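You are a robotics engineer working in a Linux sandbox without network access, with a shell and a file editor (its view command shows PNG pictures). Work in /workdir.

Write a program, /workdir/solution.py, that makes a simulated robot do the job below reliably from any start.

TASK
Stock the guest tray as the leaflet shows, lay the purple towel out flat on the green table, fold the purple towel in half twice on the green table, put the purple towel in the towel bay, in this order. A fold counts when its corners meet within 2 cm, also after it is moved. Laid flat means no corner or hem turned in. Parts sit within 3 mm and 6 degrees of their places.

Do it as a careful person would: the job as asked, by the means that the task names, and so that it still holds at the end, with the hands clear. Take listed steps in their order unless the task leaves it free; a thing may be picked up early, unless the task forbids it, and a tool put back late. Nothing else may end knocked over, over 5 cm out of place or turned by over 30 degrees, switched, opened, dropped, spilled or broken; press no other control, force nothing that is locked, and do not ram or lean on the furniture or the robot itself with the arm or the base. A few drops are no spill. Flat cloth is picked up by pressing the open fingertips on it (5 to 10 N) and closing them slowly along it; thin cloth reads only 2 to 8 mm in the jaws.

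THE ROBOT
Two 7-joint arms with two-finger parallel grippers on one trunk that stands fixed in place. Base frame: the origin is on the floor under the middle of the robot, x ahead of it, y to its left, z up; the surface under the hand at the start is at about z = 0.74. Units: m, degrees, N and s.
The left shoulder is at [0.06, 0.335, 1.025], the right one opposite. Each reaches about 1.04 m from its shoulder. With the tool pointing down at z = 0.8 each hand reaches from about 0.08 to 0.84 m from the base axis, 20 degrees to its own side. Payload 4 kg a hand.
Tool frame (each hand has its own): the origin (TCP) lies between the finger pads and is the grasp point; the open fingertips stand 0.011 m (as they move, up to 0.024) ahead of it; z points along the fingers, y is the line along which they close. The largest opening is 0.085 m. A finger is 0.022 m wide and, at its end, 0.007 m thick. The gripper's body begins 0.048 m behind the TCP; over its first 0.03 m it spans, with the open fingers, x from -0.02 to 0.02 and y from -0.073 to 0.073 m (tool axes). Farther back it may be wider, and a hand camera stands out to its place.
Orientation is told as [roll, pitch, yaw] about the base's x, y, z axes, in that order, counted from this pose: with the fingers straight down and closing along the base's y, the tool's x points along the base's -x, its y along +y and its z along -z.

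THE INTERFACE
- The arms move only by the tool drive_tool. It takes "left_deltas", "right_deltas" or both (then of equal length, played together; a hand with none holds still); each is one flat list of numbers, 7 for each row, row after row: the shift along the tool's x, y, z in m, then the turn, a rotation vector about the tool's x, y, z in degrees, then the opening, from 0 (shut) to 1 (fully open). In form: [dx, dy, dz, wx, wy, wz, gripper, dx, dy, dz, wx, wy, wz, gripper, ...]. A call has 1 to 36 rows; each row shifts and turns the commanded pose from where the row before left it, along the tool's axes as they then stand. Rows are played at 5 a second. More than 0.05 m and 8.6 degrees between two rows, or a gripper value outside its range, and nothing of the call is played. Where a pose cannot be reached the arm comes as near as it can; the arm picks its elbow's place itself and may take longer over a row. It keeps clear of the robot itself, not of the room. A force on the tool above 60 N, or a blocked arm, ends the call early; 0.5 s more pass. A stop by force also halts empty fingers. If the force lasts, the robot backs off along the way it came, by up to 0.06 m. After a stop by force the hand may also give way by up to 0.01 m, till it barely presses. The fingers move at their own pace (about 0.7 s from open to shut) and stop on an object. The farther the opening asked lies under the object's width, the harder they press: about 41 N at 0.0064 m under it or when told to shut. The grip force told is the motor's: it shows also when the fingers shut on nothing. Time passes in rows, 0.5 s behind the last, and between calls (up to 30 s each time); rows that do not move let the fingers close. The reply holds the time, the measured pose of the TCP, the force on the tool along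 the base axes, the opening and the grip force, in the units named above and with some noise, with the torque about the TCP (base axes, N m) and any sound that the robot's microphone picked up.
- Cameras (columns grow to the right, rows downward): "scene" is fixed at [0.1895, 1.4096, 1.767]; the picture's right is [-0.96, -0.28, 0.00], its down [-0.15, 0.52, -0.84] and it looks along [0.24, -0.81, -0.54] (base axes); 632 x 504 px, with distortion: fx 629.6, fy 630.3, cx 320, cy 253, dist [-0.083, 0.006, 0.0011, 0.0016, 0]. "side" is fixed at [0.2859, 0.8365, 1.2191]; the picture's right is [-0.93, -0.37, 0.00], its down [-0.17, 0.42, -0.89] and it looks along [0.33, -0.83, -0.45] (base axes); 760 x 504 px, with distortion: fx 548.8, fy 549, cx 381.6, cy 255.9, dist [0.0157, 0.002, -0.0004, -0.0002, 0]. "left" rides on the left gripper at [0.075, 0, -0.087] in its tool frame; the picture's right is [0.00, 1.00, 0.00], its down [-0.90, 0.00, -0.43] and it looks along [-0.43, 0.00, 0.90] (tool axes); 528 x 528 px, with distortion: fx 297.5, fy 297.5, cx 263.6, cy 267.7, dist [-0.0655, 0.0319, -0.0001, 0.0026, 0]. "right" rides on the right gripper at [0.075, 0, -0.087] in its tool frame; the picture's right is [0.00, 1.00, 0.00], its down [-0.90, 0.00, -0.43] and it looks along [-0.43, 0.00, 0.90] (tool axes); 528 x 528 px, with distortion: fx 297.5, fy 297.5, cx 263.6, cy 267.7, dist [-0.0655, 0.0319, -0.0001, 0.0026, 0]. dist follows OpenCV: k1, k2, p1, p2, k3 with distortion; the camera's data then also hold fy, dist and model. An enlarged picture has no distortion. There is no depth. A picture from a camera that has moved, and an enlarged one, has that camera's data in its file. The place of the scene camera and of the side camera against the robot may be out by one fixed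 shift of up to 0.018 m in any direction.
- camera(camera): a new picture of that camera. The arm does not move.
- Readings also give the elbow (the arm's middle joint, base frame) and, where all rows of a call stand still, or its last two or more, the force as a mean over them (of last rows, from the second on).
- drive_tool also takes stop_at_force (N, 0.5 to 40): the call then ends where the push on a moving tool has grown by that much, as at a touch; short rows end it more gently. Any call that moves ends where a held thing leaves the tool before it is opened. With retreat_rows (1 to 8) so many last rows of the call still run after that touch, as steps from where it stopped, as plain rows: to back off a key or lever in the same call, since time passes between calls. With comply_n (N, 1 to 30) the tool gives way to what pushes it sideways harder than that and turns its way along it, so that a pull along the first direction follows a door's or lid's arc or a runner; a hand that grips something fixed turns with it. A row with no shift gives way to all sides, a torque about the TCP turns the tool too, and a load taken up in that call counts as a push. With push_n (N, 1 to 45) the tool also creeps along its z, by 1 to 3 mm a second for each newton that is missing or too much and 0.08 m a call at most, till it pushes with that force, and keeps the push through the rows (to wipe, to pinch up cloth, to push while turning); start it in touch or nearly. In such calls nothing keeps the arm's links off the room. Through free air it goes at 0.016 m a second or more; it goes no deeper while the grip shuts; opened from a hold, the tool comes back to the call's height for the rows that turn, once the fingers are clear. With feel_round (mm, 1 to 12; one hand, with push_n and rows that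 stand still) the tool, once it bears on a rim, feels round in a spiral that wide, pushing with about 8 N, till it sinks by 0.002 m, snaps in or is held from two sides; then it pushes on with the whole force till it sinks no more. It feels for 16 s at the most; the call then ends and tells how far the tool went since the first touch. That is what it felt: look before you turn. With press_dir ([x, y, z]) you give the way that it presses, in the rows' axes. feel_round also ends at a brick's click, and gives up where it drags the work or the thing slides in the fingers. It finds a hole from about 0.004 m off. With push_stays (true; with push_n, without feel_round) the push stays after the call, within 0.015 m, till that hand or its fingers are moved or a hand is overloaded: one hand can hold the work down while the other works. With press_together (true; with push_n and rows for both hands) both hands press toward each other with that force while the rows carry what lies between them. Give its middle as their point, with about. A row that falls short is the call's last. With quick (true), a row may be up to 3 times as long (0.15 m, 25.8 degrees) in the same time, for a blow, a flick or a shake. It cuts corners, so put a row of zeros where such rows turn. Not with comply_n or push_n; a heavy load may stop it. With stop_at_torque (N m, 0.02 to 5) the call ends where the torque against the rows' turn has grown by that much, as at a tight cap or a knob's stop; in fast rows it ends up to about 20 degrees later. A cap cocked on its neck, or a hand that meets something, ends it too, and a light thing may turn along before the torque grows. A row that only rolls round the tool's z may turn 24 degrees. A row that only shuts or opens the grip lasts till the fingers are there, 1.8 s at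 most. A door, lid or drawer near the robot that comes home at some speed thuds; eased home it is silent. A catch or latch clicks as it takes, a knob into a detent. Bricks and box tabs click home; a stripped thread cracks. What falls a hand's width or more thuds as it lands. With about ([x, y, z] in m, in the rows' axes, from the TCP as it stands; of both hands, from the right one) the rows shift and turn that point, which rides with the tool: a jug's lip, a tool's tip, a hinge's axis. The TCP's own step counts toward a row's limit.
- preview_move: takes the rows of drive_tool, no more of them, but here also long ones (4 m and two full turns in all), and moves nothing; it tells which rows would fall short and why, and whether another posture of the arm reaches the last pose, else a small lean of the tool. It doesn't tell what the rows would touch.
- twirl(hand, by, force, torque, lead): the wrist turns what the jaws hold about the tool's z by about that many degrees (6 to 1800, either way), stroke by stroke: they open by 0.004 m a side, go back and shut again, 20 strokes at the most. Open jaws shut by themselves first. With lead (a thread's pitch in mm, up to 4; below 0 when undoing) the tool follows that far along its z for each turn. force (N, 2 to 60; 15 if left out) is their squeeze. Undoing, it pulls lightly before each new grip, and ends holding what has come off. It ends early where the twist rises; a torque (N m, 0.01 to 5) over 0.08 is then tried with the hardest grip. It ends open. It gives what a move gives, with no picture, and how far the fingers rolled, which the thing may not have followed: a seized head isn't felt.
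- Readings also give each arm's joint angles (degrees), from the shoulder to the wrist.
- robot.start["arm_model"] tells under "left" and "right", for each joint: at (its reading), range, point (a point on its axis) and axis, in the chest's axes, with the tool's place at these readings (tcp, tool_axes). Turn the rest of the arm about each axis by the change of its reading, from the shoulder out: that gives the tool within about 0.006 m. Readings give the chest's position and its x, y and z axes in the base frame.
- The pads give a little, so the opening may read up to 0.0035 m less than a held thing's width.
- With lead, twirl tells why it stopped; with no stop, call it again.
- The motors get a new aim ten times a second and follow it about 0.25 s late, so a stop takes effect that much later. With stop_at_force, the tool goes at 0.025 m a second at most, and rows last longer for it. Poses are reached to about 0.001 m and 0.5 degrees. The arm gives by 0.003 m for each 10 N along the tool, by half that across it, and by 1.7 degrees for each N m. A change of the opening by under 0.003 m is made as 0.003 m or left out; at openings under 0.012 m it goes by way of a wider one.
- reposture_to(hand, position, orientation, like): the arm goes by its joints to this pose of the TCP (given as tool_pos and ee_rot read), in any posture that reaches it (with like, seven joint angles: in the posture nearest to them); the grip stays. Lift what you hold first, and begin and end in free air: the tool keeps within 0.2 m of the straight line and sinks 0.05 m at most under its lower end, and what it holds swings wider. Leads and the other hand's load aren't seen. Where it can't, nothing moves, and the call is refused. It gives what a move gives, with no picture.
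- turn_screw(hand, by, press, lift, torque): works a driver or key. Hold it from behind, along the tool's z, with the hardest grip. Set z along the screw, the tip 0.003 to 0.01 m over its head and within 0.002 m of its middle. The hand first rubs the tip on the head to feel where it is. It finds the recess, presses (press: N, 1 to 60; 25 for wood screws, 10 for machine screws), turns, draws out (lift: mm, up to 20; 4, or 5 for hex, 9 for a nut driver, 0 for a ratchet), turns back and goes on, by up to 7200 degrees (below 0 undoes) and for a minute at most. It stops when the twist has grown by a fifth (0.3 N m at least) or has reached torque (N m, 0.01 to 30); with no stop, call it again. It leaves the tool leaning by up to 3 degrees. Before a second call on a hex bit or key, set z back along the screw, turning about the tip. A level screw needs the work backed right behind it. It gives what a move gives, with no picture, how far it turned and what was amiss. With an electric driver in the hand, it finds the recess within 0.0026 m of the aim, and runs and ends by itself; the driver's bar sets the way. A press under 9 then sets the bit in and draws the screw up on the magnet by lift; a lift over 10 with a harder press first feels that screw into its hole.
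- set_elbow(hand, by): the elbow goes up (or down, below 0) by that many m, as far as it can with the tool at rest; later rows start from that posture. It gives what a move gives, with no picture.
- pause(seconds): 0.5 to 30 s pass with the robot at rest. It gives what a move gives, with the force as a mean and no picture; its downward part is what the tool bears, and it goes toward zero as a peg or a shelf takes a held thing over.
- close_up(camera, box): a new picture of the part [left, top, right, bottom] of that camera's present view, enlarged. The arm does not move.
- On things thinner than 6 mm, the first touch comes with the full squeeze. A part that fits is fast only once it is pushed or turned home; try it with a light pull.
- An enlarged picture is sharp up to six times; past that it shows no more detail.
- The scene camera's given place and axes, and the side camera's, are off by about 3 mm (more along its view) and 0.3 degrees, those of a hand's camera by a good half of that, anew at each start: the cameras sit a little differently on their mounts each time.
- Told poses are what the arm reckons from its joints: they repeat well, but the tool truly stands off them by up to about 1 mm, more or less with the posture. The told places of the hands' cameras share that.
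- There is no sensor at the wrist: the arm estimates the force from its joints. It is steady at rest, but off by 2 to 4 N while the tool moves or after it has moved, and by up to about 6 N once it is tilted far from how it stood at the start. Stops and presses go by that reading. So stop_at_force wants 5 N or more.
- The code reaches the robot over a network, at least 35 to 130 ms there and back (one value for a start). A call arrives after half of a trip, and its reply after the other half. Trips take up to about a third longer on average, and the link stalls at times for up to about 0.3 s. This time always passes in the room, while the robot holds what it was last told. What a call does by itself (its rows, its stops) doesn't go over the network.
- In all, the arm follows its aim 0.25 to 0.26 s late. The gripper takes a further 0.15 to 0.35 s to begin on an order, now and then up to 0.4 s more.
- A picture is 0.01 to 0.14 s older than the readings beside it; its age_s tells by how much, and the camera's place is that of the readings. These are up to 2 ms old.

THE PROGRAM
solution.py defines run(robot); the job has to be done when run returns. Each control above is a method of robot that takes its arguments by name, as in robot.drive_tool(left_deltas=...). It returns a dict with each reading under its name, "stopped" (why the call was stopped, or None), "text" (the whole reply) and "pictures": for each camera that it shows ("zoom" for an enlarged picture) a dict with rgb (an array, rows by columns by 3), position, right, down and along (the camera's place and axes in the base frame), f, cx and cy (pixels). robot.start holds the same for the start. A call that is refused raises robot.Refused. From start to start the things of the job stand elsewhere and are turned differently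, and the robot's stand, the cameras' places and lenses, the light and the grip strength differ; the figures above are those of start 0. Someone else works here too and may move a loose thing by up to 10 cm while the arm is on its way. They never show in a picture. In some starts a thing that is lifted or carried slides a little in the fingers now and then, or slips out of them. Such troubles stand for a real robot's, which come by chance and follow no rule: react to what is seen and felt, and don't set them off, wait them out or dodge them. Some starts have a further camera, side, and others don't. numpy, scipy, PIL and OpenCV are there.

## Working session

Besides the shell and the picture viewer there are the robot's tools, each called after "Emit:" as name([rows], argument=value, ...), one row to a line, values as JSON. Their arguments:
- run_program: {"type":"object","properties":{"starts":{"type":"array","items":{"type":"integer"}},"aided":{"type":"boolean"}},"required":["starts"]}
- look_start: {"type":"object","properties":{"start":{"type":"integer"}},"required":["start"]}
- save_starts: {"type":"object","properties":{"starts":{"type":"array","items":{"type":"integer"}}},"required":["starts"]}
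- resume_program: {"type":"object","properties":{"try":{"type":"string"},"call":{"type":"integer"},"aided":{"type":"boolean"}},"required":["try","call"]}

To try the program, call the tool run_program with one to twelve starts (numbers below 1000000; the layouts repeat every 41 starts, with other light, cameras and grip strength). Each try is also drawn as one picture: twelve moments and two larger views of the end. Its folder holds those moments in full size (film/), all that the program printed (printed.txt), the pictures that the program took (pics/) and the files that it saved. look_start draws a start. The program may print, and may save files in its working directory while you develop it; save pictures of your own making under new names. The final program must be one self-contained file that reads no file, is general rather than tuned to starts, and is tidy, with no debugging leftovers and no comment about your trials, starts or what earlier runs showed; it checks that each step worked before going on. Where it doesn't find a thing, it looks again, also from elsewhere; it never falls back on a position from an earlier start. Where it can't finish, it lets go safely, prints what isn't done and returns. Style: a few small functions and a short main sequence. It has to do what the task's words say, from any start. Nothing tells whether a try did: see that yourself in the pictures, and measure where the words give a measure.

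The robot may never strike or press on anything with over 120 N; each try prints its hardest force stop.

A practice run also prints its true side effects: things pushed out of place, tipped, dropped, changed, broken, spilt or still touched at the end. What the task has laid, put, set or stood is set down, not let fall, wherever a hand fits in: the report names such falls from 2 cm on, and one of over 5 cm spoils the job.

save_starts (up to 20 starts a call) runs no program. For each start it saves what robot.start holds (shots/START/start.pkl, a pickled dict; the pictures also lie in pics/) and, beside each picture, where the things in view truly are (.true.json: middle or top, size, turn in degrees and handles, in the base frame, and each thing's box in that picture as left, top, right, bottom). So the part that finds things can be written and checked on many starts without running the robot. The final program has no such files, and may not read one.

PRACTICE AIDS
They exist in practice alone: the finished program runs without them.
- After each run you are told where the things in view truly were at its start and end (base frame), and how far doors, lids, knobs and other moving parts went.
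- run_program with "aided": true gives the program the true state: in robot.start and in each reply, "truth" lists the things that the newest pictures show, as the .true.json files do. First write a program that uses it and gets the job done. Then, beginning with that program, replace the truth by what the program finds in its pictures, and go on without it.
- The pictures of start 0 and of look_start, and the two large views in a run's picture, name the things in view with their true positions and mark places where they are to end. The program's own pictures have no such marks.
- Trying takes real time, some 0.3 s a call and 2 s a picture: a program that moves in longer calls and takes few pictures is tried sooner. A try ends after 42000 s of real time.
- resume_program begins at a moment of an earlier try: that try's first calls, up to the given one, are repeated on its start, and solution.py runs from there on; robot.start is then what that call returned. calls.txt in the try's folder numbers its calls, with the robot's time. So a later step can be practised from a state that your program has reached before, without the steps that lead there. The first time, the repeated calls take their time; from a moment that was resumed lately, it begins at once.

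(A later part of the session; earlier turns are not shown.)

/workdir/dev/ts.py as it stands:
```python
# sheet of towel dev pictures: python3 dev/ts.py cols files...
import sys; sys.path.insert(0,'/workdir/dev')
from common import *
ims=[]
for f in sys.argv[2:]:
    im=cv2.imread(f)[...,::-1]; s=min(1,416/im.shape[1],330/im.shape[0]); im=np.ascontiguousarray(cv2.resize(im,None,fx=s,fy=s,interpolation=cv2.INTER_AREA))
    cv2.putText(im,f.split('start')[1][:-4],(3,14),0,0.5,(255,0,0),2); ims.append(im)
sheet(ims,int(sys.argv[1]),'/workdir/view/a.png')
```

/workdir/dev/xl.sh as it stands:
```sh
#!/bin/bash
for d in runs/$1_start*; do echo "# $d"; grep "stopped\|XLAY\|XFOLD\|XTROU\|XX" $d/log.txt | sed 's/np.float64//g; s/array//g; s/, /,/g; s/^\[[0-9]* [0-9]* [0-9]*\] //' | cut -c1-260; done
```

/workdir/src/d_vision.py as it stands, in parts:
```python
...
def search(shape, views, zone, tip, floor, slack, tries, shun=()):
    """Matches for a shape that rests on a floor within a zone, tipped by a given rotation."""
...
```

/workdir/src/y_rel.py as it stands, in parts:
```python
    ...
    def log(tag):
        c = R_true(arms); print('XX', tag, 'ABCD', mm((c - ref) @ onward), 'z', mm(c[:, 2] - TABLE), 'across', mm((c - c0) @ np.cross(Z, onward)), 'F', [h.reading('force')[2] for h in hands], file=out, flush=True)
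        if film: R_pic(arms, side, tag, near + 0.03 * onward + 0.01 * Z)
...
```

Emit:
run_program(starts=[4,5,8,20,10,13,0], aided=true)

```text
start 4: the program ran to its end; ended at 122 s after 82 calls; force stops 0; side effects: none; picture: runs/033_start4/film.png
truly, at the start (base frame, m): guest tray middle [0.621, -0.445, 0.753], turned -69.0 degrees; green rinsing cup middle [0.562, 0.339, 0.784], turned -90.0 degrees; green cup lid middle [0.472, 0.338, 0.761], turned -90.0 degrees; shampoo bottle middle [0.642, 0.224, 0.79], turned -90.0 degrees; body wash bottle middle [0.572, 0.224, 0.79], turned -90.0 degrees; white soap dish middle [0.364, 0.195, 0.754], turned -160.0 degrees; yellow soap bar middle [0.492, 0.238, 0.759], turned -90.0 degrees; toothbrush box middle [0.647, 0.359, 0.827], turned -90.0 degrees; toothbrush box middle [0.647, 0.299, 0.827], turned -90.0 degrees; purple towel middle [0.604, -0.063, 0.754], its own corners [[0.746, 0.042, 0.743], [0.507, 0.121, 0.744], [0.474, -0.17, 0.743], [0.664, -0.246, 0.758]], 63% lying open; green table top [0.72, -0.05, 0.74], turned -90.0 degrees; towel bay top [0.556, -0.47, 0.745], turned -69.0 degrees; grey parts board middle [0.527, 0.283, 0.753], turned -90.0 degrees
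truly, at the end (base frame, m): guest tray middle [0.621, -0.445, 0.753], turned -69.0 degrees; green rinsing cup middle [0.562, 0.339, 0.784], turned -90.0 degrees; green cup lid middle [0.472, 0.338, 0.761], turned -90.0 degrees; shampoo bottle middle [0.642, 0.224, 0.79], turned -90.0 degrees; body wash bottle middle [0.572, 0.224, 0.79], turned -90.0 degrees; white soap dish middle [0.364, 0.195, 0.754], turned -160.0 degrees; yellow soap bar middle [0.492, 0.238, 0.759], turned -90.0 degrees; toothbrush box middle [0.647, 0.359, 0.827], turned -90.0 degrees; toothbrush box middle [0.647, 0.299, 0.827], turned -90.0 degrees; purple towel middle [0.429, -0.135, 0.759], its own corners [[0.363, -0.207, 0.758], [0.361, -0.205, 0.773], [0.36, -0.192, 0.743], [0.37, -0.194, 0.743]], 23% lying open; green table top [0.72, -0.05, 0.74], turned -90.0 degrees; towel bay top [0.556, -0.47, 0.745], turned -69.0 degrees; grey parts board middle [0.527, 0.283, 0.753], turned -90.0 degrees

start 5: the program ran to its end; ended at 126 s after 80 calls; force stops 0; side effects: none; picture: runs/033_start5/film.png
truly, at the start (base frame, m): guest tray middle [0.642, -0.515, 0.753], turned 14.0 degrees; green rinsing cup middle [0.568, 0.348, 0.784], turned -94.0 degrees; green cup lid middle [0.478, 0.355, 0.761], turned -94.0 degrees; shampoo bottle middle [0.639, 0.227, 0.79], turned -94.0 degrees; body wash bottle middle [0.569, 0.233, 0.79], turned -94.0 degrees; white soap dish middle [0.376, 0.197, 0.755], turned 112.0 degrees; yellow soap bar middle [0.491, 0.253, 0.759], turned -94.0 degrees; toothbrush box middle [0.654, 0.362, 0.827], turned -94.0 degrees; toothbrush box middle [0.65, 0.302, 0.827], turned -94.0 degrees; purple towel middle [0.581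, -0.08, 0.754], its own corners [[0.712, 0.039, 0.743], [0.466, 0.093, 0.744], [0.463, -0.199, 0.743], [0.659, -0.255, 0.758]], 63% lying open; green table top [0.72, -0.05, 0.74], turned -90.0 degrees; towel bay top [0.659, -0.583, 0.745], turned 14.0 degrees; grey parts board middle [0.529, 0.296, 0.753], turned -94.0 degrees
truly, at the end (base frame, m): guest tray middle [0.642, -0.515, 0.753], turned 14.0 degrees; green rinsing cup middle [0.568, 0.348, 0.784], turned -94.0 degrees; green cup lid middle [0.478, 0.355, 0.761], turned -94.0 degrees; shampoo bottle middle [0.639, 0.227, 0.79], turned -94.0 degrees; body wash bottle middle [0.569, 0.233, 0.79], turned -94.0 degrees; white soap dish middle [0.376, 0.197, 0.755], turned 112.0 degrees; yellow soap bar middle [0.491, 0.253, 0.759], turned -94.0 degrees; toothbrush box middle [0.654, 0.362, 0.827], turned -94.0 degrees; toothbrush box middle [0.65, 0.302, 0.827], turned -94.0 degrees; purple towel middle [0.443, -0.159, 0.756], its own corners [[0.35, -0.197, 0.749], [0.355, -0.186, 0.765], [0.345, -0.192, 0.743], [0.367, -0.216, 0.752]], 27% lying open; green table top [0.72, -0.05, 0.74], turned -90.0 degrees; towel bay top [0.659, -0.583, 0.745], turned 14.0 degrees; dried plum tin middle [0.413, -0.24, 0.561], turned -90.0 degrees; white parts board middle [0.525, -0.24, 0.538], turned -90.0 degrees; grey parts board middle [0.529, 0.296, 0.753], turned -94.0 degrees; brown carton front bottom flap middle [0.436, 0.155, 0.537], turned to 0.0 degrees (shut 90.0, open 0.0)
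truly, parts that move: brown carton front bottom flap turns from 90 (shut) to 0 (open) degrees: 0 at the start, 0 to 0 on the way, 0 at the end

start 8: the program ran to its end; ended at 121 s after 82 calls; force stops 0; side effects: none; picture: runs/033_start8/film.png
truly, at the start (base frame, m): guest tray middle [0.616, -0.453, 0.753], turned -64.0 degrees; green rinsing cup middle [0.541, 0.354, 0.784], turned -84.0 degrees; green cup lid middle [0.364, 0.344, 0.761], turned -94.0 degrees; shampoo bottle middle [0.634, 0.249, 0.79], turned -84.0 degrees; body wash bottle middle [0.564, 0.241, 0.79], turned -84.0 degrees; white soap dish middle [0.398, 0.264, 0.756], turned -7.0 degrees; yellow soap bar middle [0.483, 0.247, 0.759], turned -84.0 degrees; toothbrush box middle [0.624, 0.384, 0.827], turned -84.0 degrees; toothbrush box middle [0.63, 0.324, 0.827], turned -84.0 degrees; purple towel middle [0.608, -0.024, 0.754], its own corners [[0.738, 0.095, 0.743], [0.493, 0.149, 0.744], [0.49, -0.143, 0.743], [0.687, -0.199, 0.758]], 63% lying open; green table top [0.72, -0.05, 0.74], turned -90.0 degrees; towel bay top [0.553, -0.484, 0.745], turned -64.0 degrees; grey parts board middle [0.513, 0.296, 0.753], turned -84.0 degrees; leaflet middle [0.855, 0.059, 0.873], turned -105.0 degrees
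truly, at the end (base frame, m): guest tray middle [0.616, -0.453, 0.753], turned -64.0 degrees; green rinsing cup middle [0.541, 0.354, 0.784], turned -84.0 degrees; green cup lid middle [0.364, 0.344, 0.761], turned -94.0 degrees; shampoo bottle middle [0.634, 0.249, 0.79], turned -84.0 degrees; body wash bottle middle [0.564, 0.241, 0.79], turned -84.0 degrees; white soap dish middle [0.398, 0.264, 0.756], turned -7.0 degrees; yellow soap bar middle [0.483, 0.247, 0.759], turned -84.0 degrees; toothbrush box middle [0.624, 0.384, 0.827], turned -84.0 degrees; toothbrush box middle [0.63, 0.324, 0.827], turned -84.0 degrees; purple towel middle [0.441, -0.127, 0.759], its own corners [[0.369, -0.191, 0.757], [0.36, -0.18, 0.77], [0.357, -0.178, 0.747], [0.387, -0.208, 0.752]], 23% lying open; green table top [0.72, -0.05, 0.74], turned -90.0 degrees; towel bay top [0.553, -0.484, 0.745], turned -64.0 degrees; white parts board middle [0.525, -0.24, 0.538], turned -90.0 degrees; grey parts board middle [0.513, 0.296, 0.753], turned -84.0 degrees; leaflet middle [0.855, 0.059, 0.873], turned -105.0 degrees

start 20: the program ran to its end; ended at 148 s after 88 calls; force stops 0; side effects: none; picture: runs/033_start20/film.png
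truly, at the start (base frame, m): guest tray middle [0.583, -0.528, 0.753], turned -41.0 degrees; green rinsing cup middle [0.57, 0.322, 0.784], turned -94.0 degrees; green cup lid middle [0.48, 0.329, 0.761], turned -94.0 degrees; shampoo bottle middle [0.641, 0.201, 0.79], turned -94.0 degrees; body wash bottle middle [0.407, 0.26, 0.79], turned 80.0 degrees; white soap dish middle [0.367, 0.346, 0.754], turned 115.0 degrees; yellow soap bar middle [0.369, 0.209, 0.758], turned 6.0 degrees; toothbrush box middle [0.656, 0.336, 0.827], turned -94.0 degrees; toothbrush box middle [0.652, 0.276, 0.827], turned -94.0 degrees; purple towel middle [0.548, -0.073, 0.754], its own corners [[0.697, 0.021, 0.743], [0.465, 0.117, 0.744], [0.411, -0.17, 0.743], [0.594, -0.26, 0.758]], 63% lying open; green table top [0.72, -0.1, 0.74], turned -90.0 degrees; towel bay top [0.537, -0.58, 0.745], turned -41.0 degrees; grey parts board middle [0.531, 0.27, 0.753], turned -94.0 degrees
truly, at the end (base frame, m): guest tray middle [0.583, -0.528, 0.753], turned -41.0 degrees; green rinsing cup middle [0.57, 0.322, 0.784], turned -94.0 degrees; green cup lid middle [0.48, 0.329, 0.761], turned -94.0 degrees; shampoo bottle middle [0.641, 0.201, 0.79], turned -94.0 degrees; body wash bottle middle [0.407, 0.26, 0.79], turned 80.0 degrees; white soap dish middle [0.367, 0.346, 0.754], turned 115.0 degrees; yellow soap bar middle [0.369, 0.209, 0.758], turned 6.0 degrees; toothbrush box middle [0.656, 0.336, 0.827], turned -94.0 degrees; toothbrush box middle [0.652, 0.276, 0.827], turned -94.0 degrees; purple towel middle [0.434, -0.161, 0.759], its own corners [[0.374, -0.233, 0.765], [0.369, -0.227, 0.771], [0.374, -0.224, 0.743], [0.386, -0.256, 0.758]], 24% lying open; green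 table top [0.72, -0.1, 0.74], turned -90.0 degrees; towel bay top [0.537, -0.58, 0.745], turned -41.0 degrees; grey parts board middle [0.531, 0.27, 0.753], turned -94.0 degrees

start 10: the program ran to its end; ended at 157 s after 92 calls; force stops 0; side effects: none; picture: runs/033_start10/film.png
truly, at the start (base frame, m): guest tray middle [0.731, -0.587, 0.753], turned 29.0 degrees; green rinsing cup middle [0.409, 0.241, 0.784], turned 68.0 degrees; green cup lid middle [0.501, 0.226, 0.761], turned -89.0 degrees; shampoo bottle middle [0.674, 0.116, 0.79], turned -89.0 degrees; body wash bottle middle [0.604, 0.114, 0.79], turned -89.0 degrees; white soap dish middle [0.42, 0.127, 0.756], turned -46.0 degrees; yellow soap bar middle [0.524, 0.127, 0.759], turned -89.0 degrees; toothbrush box middle [0.675, 0.251, 0.827], turned -89.0 degrees; toothbrush box middle [0.677, 0.191, 0.827], turned -89.0 degrees; purple towel middle [0.646, -0.116, 0.754], its own corners [[0.778, 0.001, 0.743], [0.534, 0.058, 0.744], [0.526, -0.233, 0.743], [0.722, -0.293, 0.758]], 63% lying open; green table top [0.77, -0.15, 0.74], turned -90.0 degrees; towel bay top [0.765, -0.649, 0.745], turned 29.0 degrees; grey parts board middle [0.557, 0.173, 0.753], turned -89.0 degrees
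truly, at the end (base frame, m): guest tray middle [0.731, -0.587, 0.753], turned 29.0 degrees; green rinsing cup middle [0.409, 0.241, 0.784], turned 68.0 degrees; green cup lid middle [0.501, 0.226, 0.761], turned -89.0 degrees; shampoo bottle middle [0.674, 0.116, 0.79], turned -89.0 degrees; body wash bottle middle [0.604, 0.114, 0.79], turned -89.0 degrees; white soap dish middle [0.42, 0.127, 0.756], turned -46.0 degrees; yellow soap bar middle [0.524, 0.127, 0.759], turned -89.0 degrees; toothbrush box middle [0.675, 0.251, 0.827], turned -89.0 degrees; toothbrush box middle [0.677, 0.191, 0.827], turned -89.0 degrees; purple towel middle [0.508, -0.238, 0.755], its own corners [[0.425, -0.298, 0.754], [0.421, -0.287, 0.769], [0.434, -0.263, 0.743], [0.438, -0.311, 0.743]], 26% lying open; green table top [0.77, -0.15, 0.74], turned -90.0 degrees; towel bay top [0.765, -0.649, 0.745], turned 29.0 degrees; grey parts board middle [0.557, 0.173, 0.753], turned -89.0 degrees; leaflet middle [0.935, -0.095, 0.873], turned -76.0 degrees

start 13: the program ran to its end; ended at 132 s after 79 calls; force stops 0; side effects: none; picture: runs/033_start13/film.png
truly, at the start (base frame, m): guest tray middle [0.686, -0.429, 0.753], turned 78.0 degrees; green rinsing cup middle [0.351, 0.398, 0.782], turned 171.0 degrees; green cup lid middle [0.462, 0.383, 0.761], turned -93.0 degrees; shampoo bottle middle [0.688, 0.241, 0.783], turned 0.0 degrees; body wash bottle middle [0.556, 0.263, 0.79], turned -93.0 degrees; white soap dish middle [0.371, 0.283, 0.756], turned -18.0 degrees; yellow soap bar middle [0.477, 0.282, 0.759], turned -93.0 degrees; toothbrush box middle [0.638, 0.394, 0.827], turned -93.0 degrees; toothbrush box middle [0.635, 0.334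, 0.827], turned -93.0 degrees; purple towel middle [0.582, -0.002, 0.754], its own corners [[0.696, 0.133, 0.743], [0.446, 0.155, 0.744], [0.48, -0.135, 0.743], [0.682, -0.166, 0.758]], 62% lying open; green table top [0.72, 0.0, 0.74], turned -90.0 degrees; towel bay top [0.755, -0.443, 0.745], turned 78.0 degrees; grey parts board middle [0.514, 0.325, 0.753], turned -93.0 degrees; leaflet middle [0.867, 0.029, 0.873], turned -77.0 degrees
truly, at the end (base frame, m): guest tray middle [0.686, -0.429, 0.753], turned 78.0 degrees; green rinsing cup middle [0.351, 0.398, 0.782], turned 171.0 degrees; green cup lid middle [0.462, 0.383, 0.761], turned -93.0 degrees; shampoo bottle middle [0.688, 0.241, 0.783], turned 0.0 degrees; body wash bottle middle [0.556, 0.263, 0.79], turned -93.0 degrees; white soap dish middle [0.371, 0.283, 0.756], turned -18.0 degrees; yellow soap bar middle [0.477, 0.282, 0.759], turned -93.0 degrees; toothbrush box middle [0.638, 0.394, 0.827], turned -93.0 degrees; toothbrush box middle [0.635, 0.334, 0.827], turned -93.0 degrees; purple towel middle [0.429, -0.096, 0.763], its own corners [[0.411, -0.179, 0.773], [0.326, -0.074, 0.745], [0.396, -0.179, 0.743], [0.388, -0.187, 0.766]], 23% lying open; green table top [0.72, 0.0, 0.74], turned -90.0 degrees; towel bay top [0.755, -0.443, 0.745], turned 78.0 degrees; dried plum tin middle [0.413, -0.19, 0.561], turned -90.0 degrees; white parts board middle [0.525, -0.19, 0.538], turned -90.0 degrees; brown carton back bottom flap middle [0.436, 0.055, 0.546], turned to 0.0 degrees (shut 90.0, open 0.0); grey parts board middle [0.514, 0.325, 0.753], turned -93.0 degrees
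truly, parts that move: brown carton back bottom flap turns from 90 (shut) to 0 (open) degrees: 0 at the start, 0 to 0 on the way, 0 at the end; brown carton front bottom flap turns from 90 (shut) to 0 (open) degrees: 0 at the start, 0 to 0 on the way, 0 at the end

start 0: the program ran to its end; ended at 131 s after 82 calls; force stops 0; side effects: none; picture: runs/033_start0/film.png
truly, at the start (base frame, m): guest tray middle [0.596, -0.404, 0.753], turned 20.0 degrees; green rinsing cup middle [0.565, 0.404, 0.784], turned -92.0 degrees; green cup lid middle [0.408, 0.394, 0.761], turned 3.0 degrees; shampoo bottle middle [0.641, 0.286, 0.79], turned -92.0 degrees; body wash bottle middle [0.571, 0.289, 0.79], turned -92.0 degrees; white soap dish middle [0.366, 0.254, 0.755], turned 50.0 degrees; yellow soap bar middle [0.492, 0.306, 0.759], turned -92.0 degrees; toothbrush box middle [0.651, 0.421, 0.827], turned -92.0 degrees; toothbrush box middle [0.649, 0.361, 0.827], turned -92.0 degrees; purple towel middle [0.604, 0.005, 0.754], its own corners [[0.731, 0.129, 0.743], [0.484, 0.175, 0.744], [0.489, -0.117, 0.743], [0.687, -0.168, 0.758]], 62% lying open; green table top [0.72, 0.0, 0.74], turned -90.0 degrees; towel bay top [0.619, -0.47, 0.745], turned 20.0 degrees; grey parts board middle [0.529, 0.35, 0.753], turned -92.0 degrees; leaflet middle [0.874, 0.087, 0.873], turned -105.0 degrees
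truly, at the end (base frame, m): guest tray middle [0.596, -0.404, 0.753], turned 20.0 degrees; green rinsing cup middle [0.565, 0.404, 0.784], turned -92.0 degrees; green cup lid middle [0.408, 0.394, 0.761], turned 3.0 degrees; shampoo bottle middle [0.641, 0.286, 0.79], turned -92.0 degrees; body wash bottle middle [0.571, 0.289, 0.79], turned -92.0 degrees; white soap dish middle [0.366, 0.254, 0.755], turned 50.0 degrees; yellow soap bar middle [0.492, 0.306, 0.759], turned -92.0 degrees; toothbrush box middle [0.651, 0.421, 0.827], turned -92.0 degrees; toothbrush box middle [0.649, 0.361, 0.827], turned -92.0 degrees; purple towel middle [0.437, -0.065, 0.759], its own corners [[0.355, -0.129, 0.743], [0.356, -0.127, 0.759], [0.37, -0.084, 0.743], [0.376, -0.089, 0.743]], 23% lying open; green table top [0.72, 0.0, 0.74], turned -90.0 degrees; towel bay top [0.619, -0.47, 0.745], turned 20.0 degrees; grey parts board middle [0.529, 0.35, 0.753], turned -92.0 degrees
```

```bash
cd /workdir; dev/xl.sh 033; python3 dev/ts.py 4 runs/033_start{4,8,20,0}/t*_V?[abcd].jpg
```

```text
# runs/033_start0
XX fold1 onward,right from C: A B D [[0,13],[-5,-312],[-5,12]] z [20,3,3,22]
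XX fold2 onward,right from C: A B D [[10,-1],[4,-4],[-3,12]] z [11,22,3,9]
XX V0 w 208 tipz 14 along ABCD pinch [-1,-6,3,4] [0,5,-3,-1] hangz [109,124,93,89] down [-13,-18,13,18] end [-23,-24,32,15] across [2,2,-1,-3] mean [18,-1] z [3,12,3,3] 0.79
XX V3 w 172 F 3.7 11.7 L 28 along ABCD pinch [11,12,-23,0] hang [-15,0,20,-5] down [13,16,-27,-2] end [-2,-2,-10,14] across [1,-4,-2,5] mean [-6,3] z [3,19,3,3] 0.783
# runs/033_start10
XX fold1 onward,right from C: A B D [[-10,3],[8,-313],[-7,3]] z [22,4,3,18]
XX fold2 onward,right from C: A B D [[-21,2],[3,-19],[-5,4]] z [14,27,3,10]
XX V4 w 141 F -0.4 4.3 L 91 along ABCD pinch [1,-3,1,2] hang [7,13,-14,-6] down [-5,-6,19,-8] end [-3,-6,17,-8] across [-16,1,8,8] mean [13,-6] z [23,29,3,7] 0.783
XX V1 w 163 F 0.6 4.6 L 70 along ABCD pinch [4,-1,-4,1] hang [13,24,-36,-1] down [-3,-9,11,1] end [-2,-6,14,-6] across [-4,2,1,2] mean [14,-8] z [14,29,3,3] 0.783
# runs/033_start13
XX fold1 onward,right from C: A B D [[0,19],[5,-314],[-10,6]] z [16,3,3,20]
XX fold2 onward,right from C: A B D [[-5,-36],[28,-220],[-9,6]] z [16,3,3,18]
XX V5 w 115 F 1.1 3.4 L 95 along ABCD pinch [-1,1,0,0] hang [28,3,-27,-5] down [-4,-9,3,10] end [-4,-11,4,11] across [18,-4,-11,-4] mean [-16,11] z [15,3,3,13] 0.79
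XX V2 w 155 tipz 11 along ABCD pinch [3,-27,8,16] [14,-3,-7,-4] hangz [137,63,58,105] down [13,-62,24,26] end [12,-69,34,23] across [4,-8,14,-10] mean [-8,17] z [33,5,3,26] 0.804
# runs/033_start20
XX fold1 onward,right from C: A B D [[2,8],[28,-305],[-11,7]] z [16,4,3,23]
XX fold2 onward,right from C: A B D [[-4,-3],[-5,-11],[-8,7]] z [15,25,3,11]
XX V3 w 107 F 0.5 6.9 L 22 along ABCD pinch [3,17,-18,-3] hang [24,39,-42,-21] down [2,15,-14,-3] end [0,0,3,-2] across [-1,-2,0,2] mean [-9,5] z [14,22,3,7] 0.78
XX V0 w 187 tipz 15 along ABCD pinch [2,-6,2,2] [1,8,-6,-3] hangz [94,111,62,71] down [1,-4,11,-7] end [1,-1,10,-10] across [-1,-6,2,4] mean [-2,6] z [25,31,3,18] 0.782
# runs/033_start4
XX fold1 onward,right from C: A B D [[1,14],[-3,-317],[-8,10]] z [16,3,3,20]
XX fold2 onward,right from C: A B D [[-1,3],[2,-5],[-9,9]] z [14,22,3,9]
XX V0 w 156 tipz 12 along ABCD pinch [2,-3,-1,2] [0,9,-4,-4] hangz [100,121,80,84] down [-6,-13,6,13] end [-10,-10,13,7] across [1,6,-4,-2] mean [7,-3] z [23,35,3,3] 0.79
XX V3 w 163 F 0.9 7.4 L 13 along ABCD pinch [7,12,-11,-7] hang [-11,48,-10,-27] down [6,15,-13,-8] end [4,-2,-8,5] across [0,-4,2,1] mean [-2,4] z [18,33,3,3] 0.787
# runs/033_start5
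XX fold1 onward,right from C: A B D [[-3,9],[-4,-306],[-16,16]] z [18,3,3,19]
XX fold2 onward,right from C: A B D [[-3,-7],[-1,-18],[-16,18]] z [11,23,3,15]
XX V1 w 168 F 3.7 4.5 L 86 along ABCD pinch [0,2,-1,-1] hang [7,22,-22,-7] down [-7,-11,30,-13] end [-6,-7,25,-12] across [-1,1,-2,1] mean [15,-4] z [3,18,3,6] 0.783
XX V4 w 180 F 5.6 9.5 L 76 along ABCD pinch [1,0,0,-1] hang [14,27,-47,5] down [-1,3,-18,16] end [1,3,-19,15] across [0,3,-3,0] mean [2,-5] z [9,25,3,12] 0.785
# runs/033_start8
XX fold1 onward,right from C: A B D [[0,12],[-3,-312],[-11,8]] z [15,3,3,21]
XX fold2 onward,right from C: A B D [[1,-10],[3,-19],[-13,8]] z [9,22,3,15]
XX V2 w 164 tipz 16 along ABCD pinch [7,9,-10,-5] [6,6,-7,-6] hangz [102,112,68,108] down [7,13,-13,-7] end [4,-4,1,-1] across [-8,-17,37,-12] mean [5,24] z [21,26,3,18] 0.791
XX V5 w 189 F 2.9 9.8 L 67 along ABCD pinch [-1,3,-1,-1] hang [17,25,-66,24] down [-11,0,15,-4] end [-11,-2,16,-4] across [13,14,-48,20] mean [0,-21] z [17,30,7,12] 0.788
```

View /workdir/view/a.png

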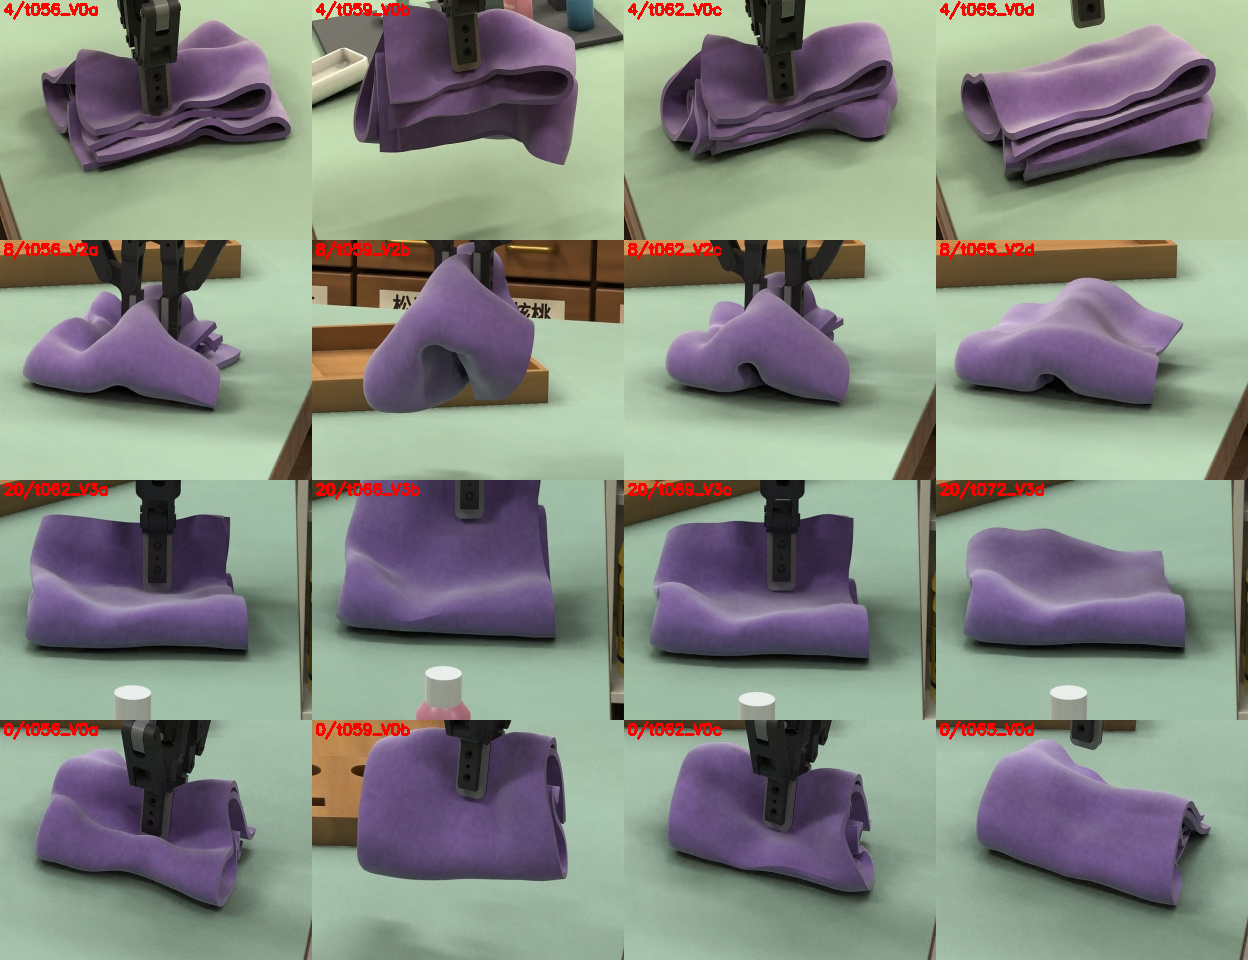

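```bash
cd /workdir && cat > dev/fl.py <<'E'
# fold log: absolute motion of corners through the folds
import sys,re,glob,numpy as np
for d in sorted(glob.glob(f'/workdir/runs/{sys.argv[1]}_start*')):
    L=open(d+'/log.txt').read().split('\n'); ev=[]
    for a,b in zip(L,L[1:]):
        m=re.search(r'TOWEL (\w+)',a)
        if m and 'true' in b: ev.append((m.group(1),np.array(eval(re.search(r'true (\[\[.*\]\])',b).group(1))),re.findall(r"'(?:left|right)', ([0-9.]+)",a)))
    print('#',d.split('/')[-1])
    for i,e in enumerate(ev):
        if e[0]=='turned' and i+1<len(ev):
            c0=ev[i-2][1]; two=len(ev[i-1][2])==2; right=(c0[2]-c0[1])*[1,1,0]; right=right/np.linalg.norm(right); ax=np.array([np.cross(right,[0,0,1]),right,[0,0,1]]).T
            f=lambda q:str(np.int32(np.round(q)).tolist()).replace(' ','')
            if two: print(' f1 w',ev[i-1][2],'B,C onward: pinch',f(((ev[i-1][1]-c0)@ax)[1:3,0]),'turn',f(((e[1]-c0)@ax)[1:3,0]),'rel',f(((ev[i+1][1]-c0)@ax)[1:3,0]),'| A-B0,D-C0 held',f((e[1][[0,3]]-c0[1:3])@ax[:,:2]),'end',f((ev[i+1][1][[0,3]]-c0[1:3])@ax[:,:2]))
            else: print(' f2 w',ev[i-1][2],'pinch AB',f((ev[i-1][1]-c0)[:2]@ax),'held-C0',f((e[1]-c0[2])@ax),'end-C0',f((ev[i+1][1]-c0[2])@ax[:,:2]))
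E
python3 dev/fl.py 033; python3 dev/fl.py 023
```

```text
# 033_start0
 f1 w ['0.0044', '0.01'] B,C onward: pinch [-7,0] turn [-7,2] rel [-6,5] | A-B0,D-C0 held [[-57,12],[-55,15]] end [[-5,9],[1,13]]
 f2 w ['0.0076'] pinch AB [[-9,5,9],[-28,4,0]] held-C0 [[10,-42,55],[-18,-92,23],[1,1,0],[-4,13,15]] end-C0 [[12,8],[7,5],[2,9],[0,21]]
# 033_start10
 f1 w ['0.008', '0.0084'] B,C onward: pinch [0,-2] turn [0,0] rel [7,7] | A-B0,D-C0 held [[-57,2],[-50,9]] end [[-3,1],[0,6]]
 f2 w ['0.0101'] pinch AB [[-14,50,28],[-25,2,-1]] held-C0 [[-50,-11,21],[-18,-99,22],[0,1,0],[-5,4,13]] end-C0 [[-18,8],[5,-14],[3,6],[-2,9]]
# 033_start13
 f1 w ['0.0081', '0.0059'] B,C onward: pinch [-6,0] turn [-6,2] rel [3,5] | A-B0,D-C0 held [[-59,11],[-52,13]] end [[4,15],[-5,8]]
 f2 w ['0.0037'] pinch AB [[-21,7,3],[-12,7,0]] held-C0 [[-11,-37,14],[23,-225,0],[0,0,0],[-9,7,15]] end-C0 [[-5,-35],[25,-219],[0,1],[-9,7]]
# 033_start20
 f1 w ['0.0045', '0.0085'] B,C onward: pinch [1,-1] turn [4,0] rel [30,4] | A-B0,D-C0 held [[-56,14],[-53,13]] end [[32,16],[-7,12]]
 f2 w ['0.008'] pinch AB [[-12,27,27],[-22,5,0]] held-C0 [[-9,-64,57],[-11,-89,29],[1,1,0],[-9,9,19]] end-C0 [[-3,-1],[-5,-8],[1,2],[-6,10]]
# 033_start4
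 f1 w ['0.0076', '0.008'] B,C onward: pinch [-4,-1] turn [-3,2] rel [-2,6] | A-B0,D-C0 held [[-56,9],[-51,14]] end [[-2,8],[-1,12]]
 f2 w ['0.0085'] pinch AB [[-13,6,11],[-23,6,0]] held-C0 [[2,-41,55],[-19,-99,22],[1,0,0],[-9,8,14]] end-C0 [[1,4],[4,-4],[2,1],[-7,10]]
# 033_start5
 f1 w ['0.0064', '0.0044'] B,C onward: pinch [-6,0] turn [-4,2] rel [-3,8] | A-B0,D-C0 held [[-56,7],[-51,15]] end [[-6,5],[-7,15]]
 f2 w ['0.008'] pinch AB [[-13,6,6],[-26,4,0]] held-C0 [[3,-37,53],[-17,-94,29],[2,0,0],[-14,17,14]] end-C0 [[2,0],[4,-11],[5,7],[-12,25]]
# 033_start8
 f1 w ['0.006', '0.004'] B,C onward: pinch [-5,0] turn [-5,3] rel [-4,4] | A-B0,D-C0 held [[-59,9],[-49,13]] end [[-4,8],[-7,9]]
 f2 w ['0.0075'] pinch AB [[-11,5,4],[-23,3,0]] held-C0 [[4,-34,48],[-8,-90,30],[1,-1,0],[-11,7,16]] end-C0 [[4,-10],[6,-19],[3,0],[-10,8]]
# 023_start10
 f1 w ['0.0044', '0.0044'] B,C onward: pinch [-1,0] turn [-5,0] rel [-4,-1] | A-B0,D-C0 held [[-56,6],[-53,7]] end [[-3,-1],[16,7]]
 f2 w ['0.0084'] pinch AB [[-18,19,28],[-21,7,3]] held-C0 [[6,-49,50],[6,-61,23],[0,-2,0],[17,1,12]] end-C0 [[14,38],[18,16],[1,-2],[18,2]]
# 023_start13
 f1 w ['0.0044', '0.0048'] B,C onward: pinch [-4,1] turn [-2,1] rel [-1,2] | A-B0,D-C0 held [[-59,4],[-53,13]] end [[19,9],[-4,12]]
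 f2 w ['0.0085'] pinch AB [[-21,12,27],[-26,13,9]] held-C0 [[1,-52,44],[-21,-70,23],[1,0,0],[-5,12,12]] end-C0 [[0,28],[-18,18],[1,0],[-4,12]]
# 023_start20
 f1 w ['0.0092', '0.0073'] B,C onward: pinch [0,-2] turn [-8,-2] rel [-4,19] | A-B0,D-C0 held [[-56,3],[-51,6]] end [[6,2],[16,4]]
 f2 w ['0.0088'] pinch AB [[-29,61,39],[-23,9,0]] held-C0 [[-30,2,57],[-14,-60,24],[1,0,0],[-2,7,15]] end-C0 [[-11,28],[-10,10],[1,0],[0,7]]
# 023_start4
 f1 w ['0.0044', '0.008'] B,C onward: pinch [-2,-3] turn [-4,-3] rel [-3,4] | A-B0,D-C0 held [[-57,5],[-50,10]] end [[-1,-1],[8,5]]
 f2 w ['0.0076'] pinch AB [[-18,15,35],[-23,4,0]] held-C0 [[0,-19,65],[-3,-63,23],[0,0,0],[6,5,10]] end-C0 [[6,30],[7,11],[1,0],[7,5]]
# 023_start5
 f1 w ['0.0044', '0.004'] B,C onward: pinch [-2,0] turn [-3,-1] rel [-5,4] | A-B0,D-C0 held [[-56,6],[-52,12]] end [[-5,-2],[0,7]]
 f2 w ['0.0092'] pinch AB [[-16,13,10],[-24,11,3]] held-C0 [[-1,-58,33],[-6,-64,27],[0,-1,0],[-4,6,13]] end-C0 [[2,27],[6,6],[1,3],[-1,11]]
# 023_start8
 f1 w ['0.0068', '0.0068'] B,C onward: pinch [0,0] turn [-5,-1] rel [-4,1] | A-B0,D-C0 held [[-56,4],[-47,10]] end [[0,3],[-4,9]]
 f2 w ['0.0085'] pinch AB [[-22,61,34],[-23,10,10]] held-C0 [[-7,-42,56],[-7,-59,29],[0,-1,0],[-3,5,12]] end-C0 [[-4,31],[-1,14],[1,-1],[-1,5]]
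```

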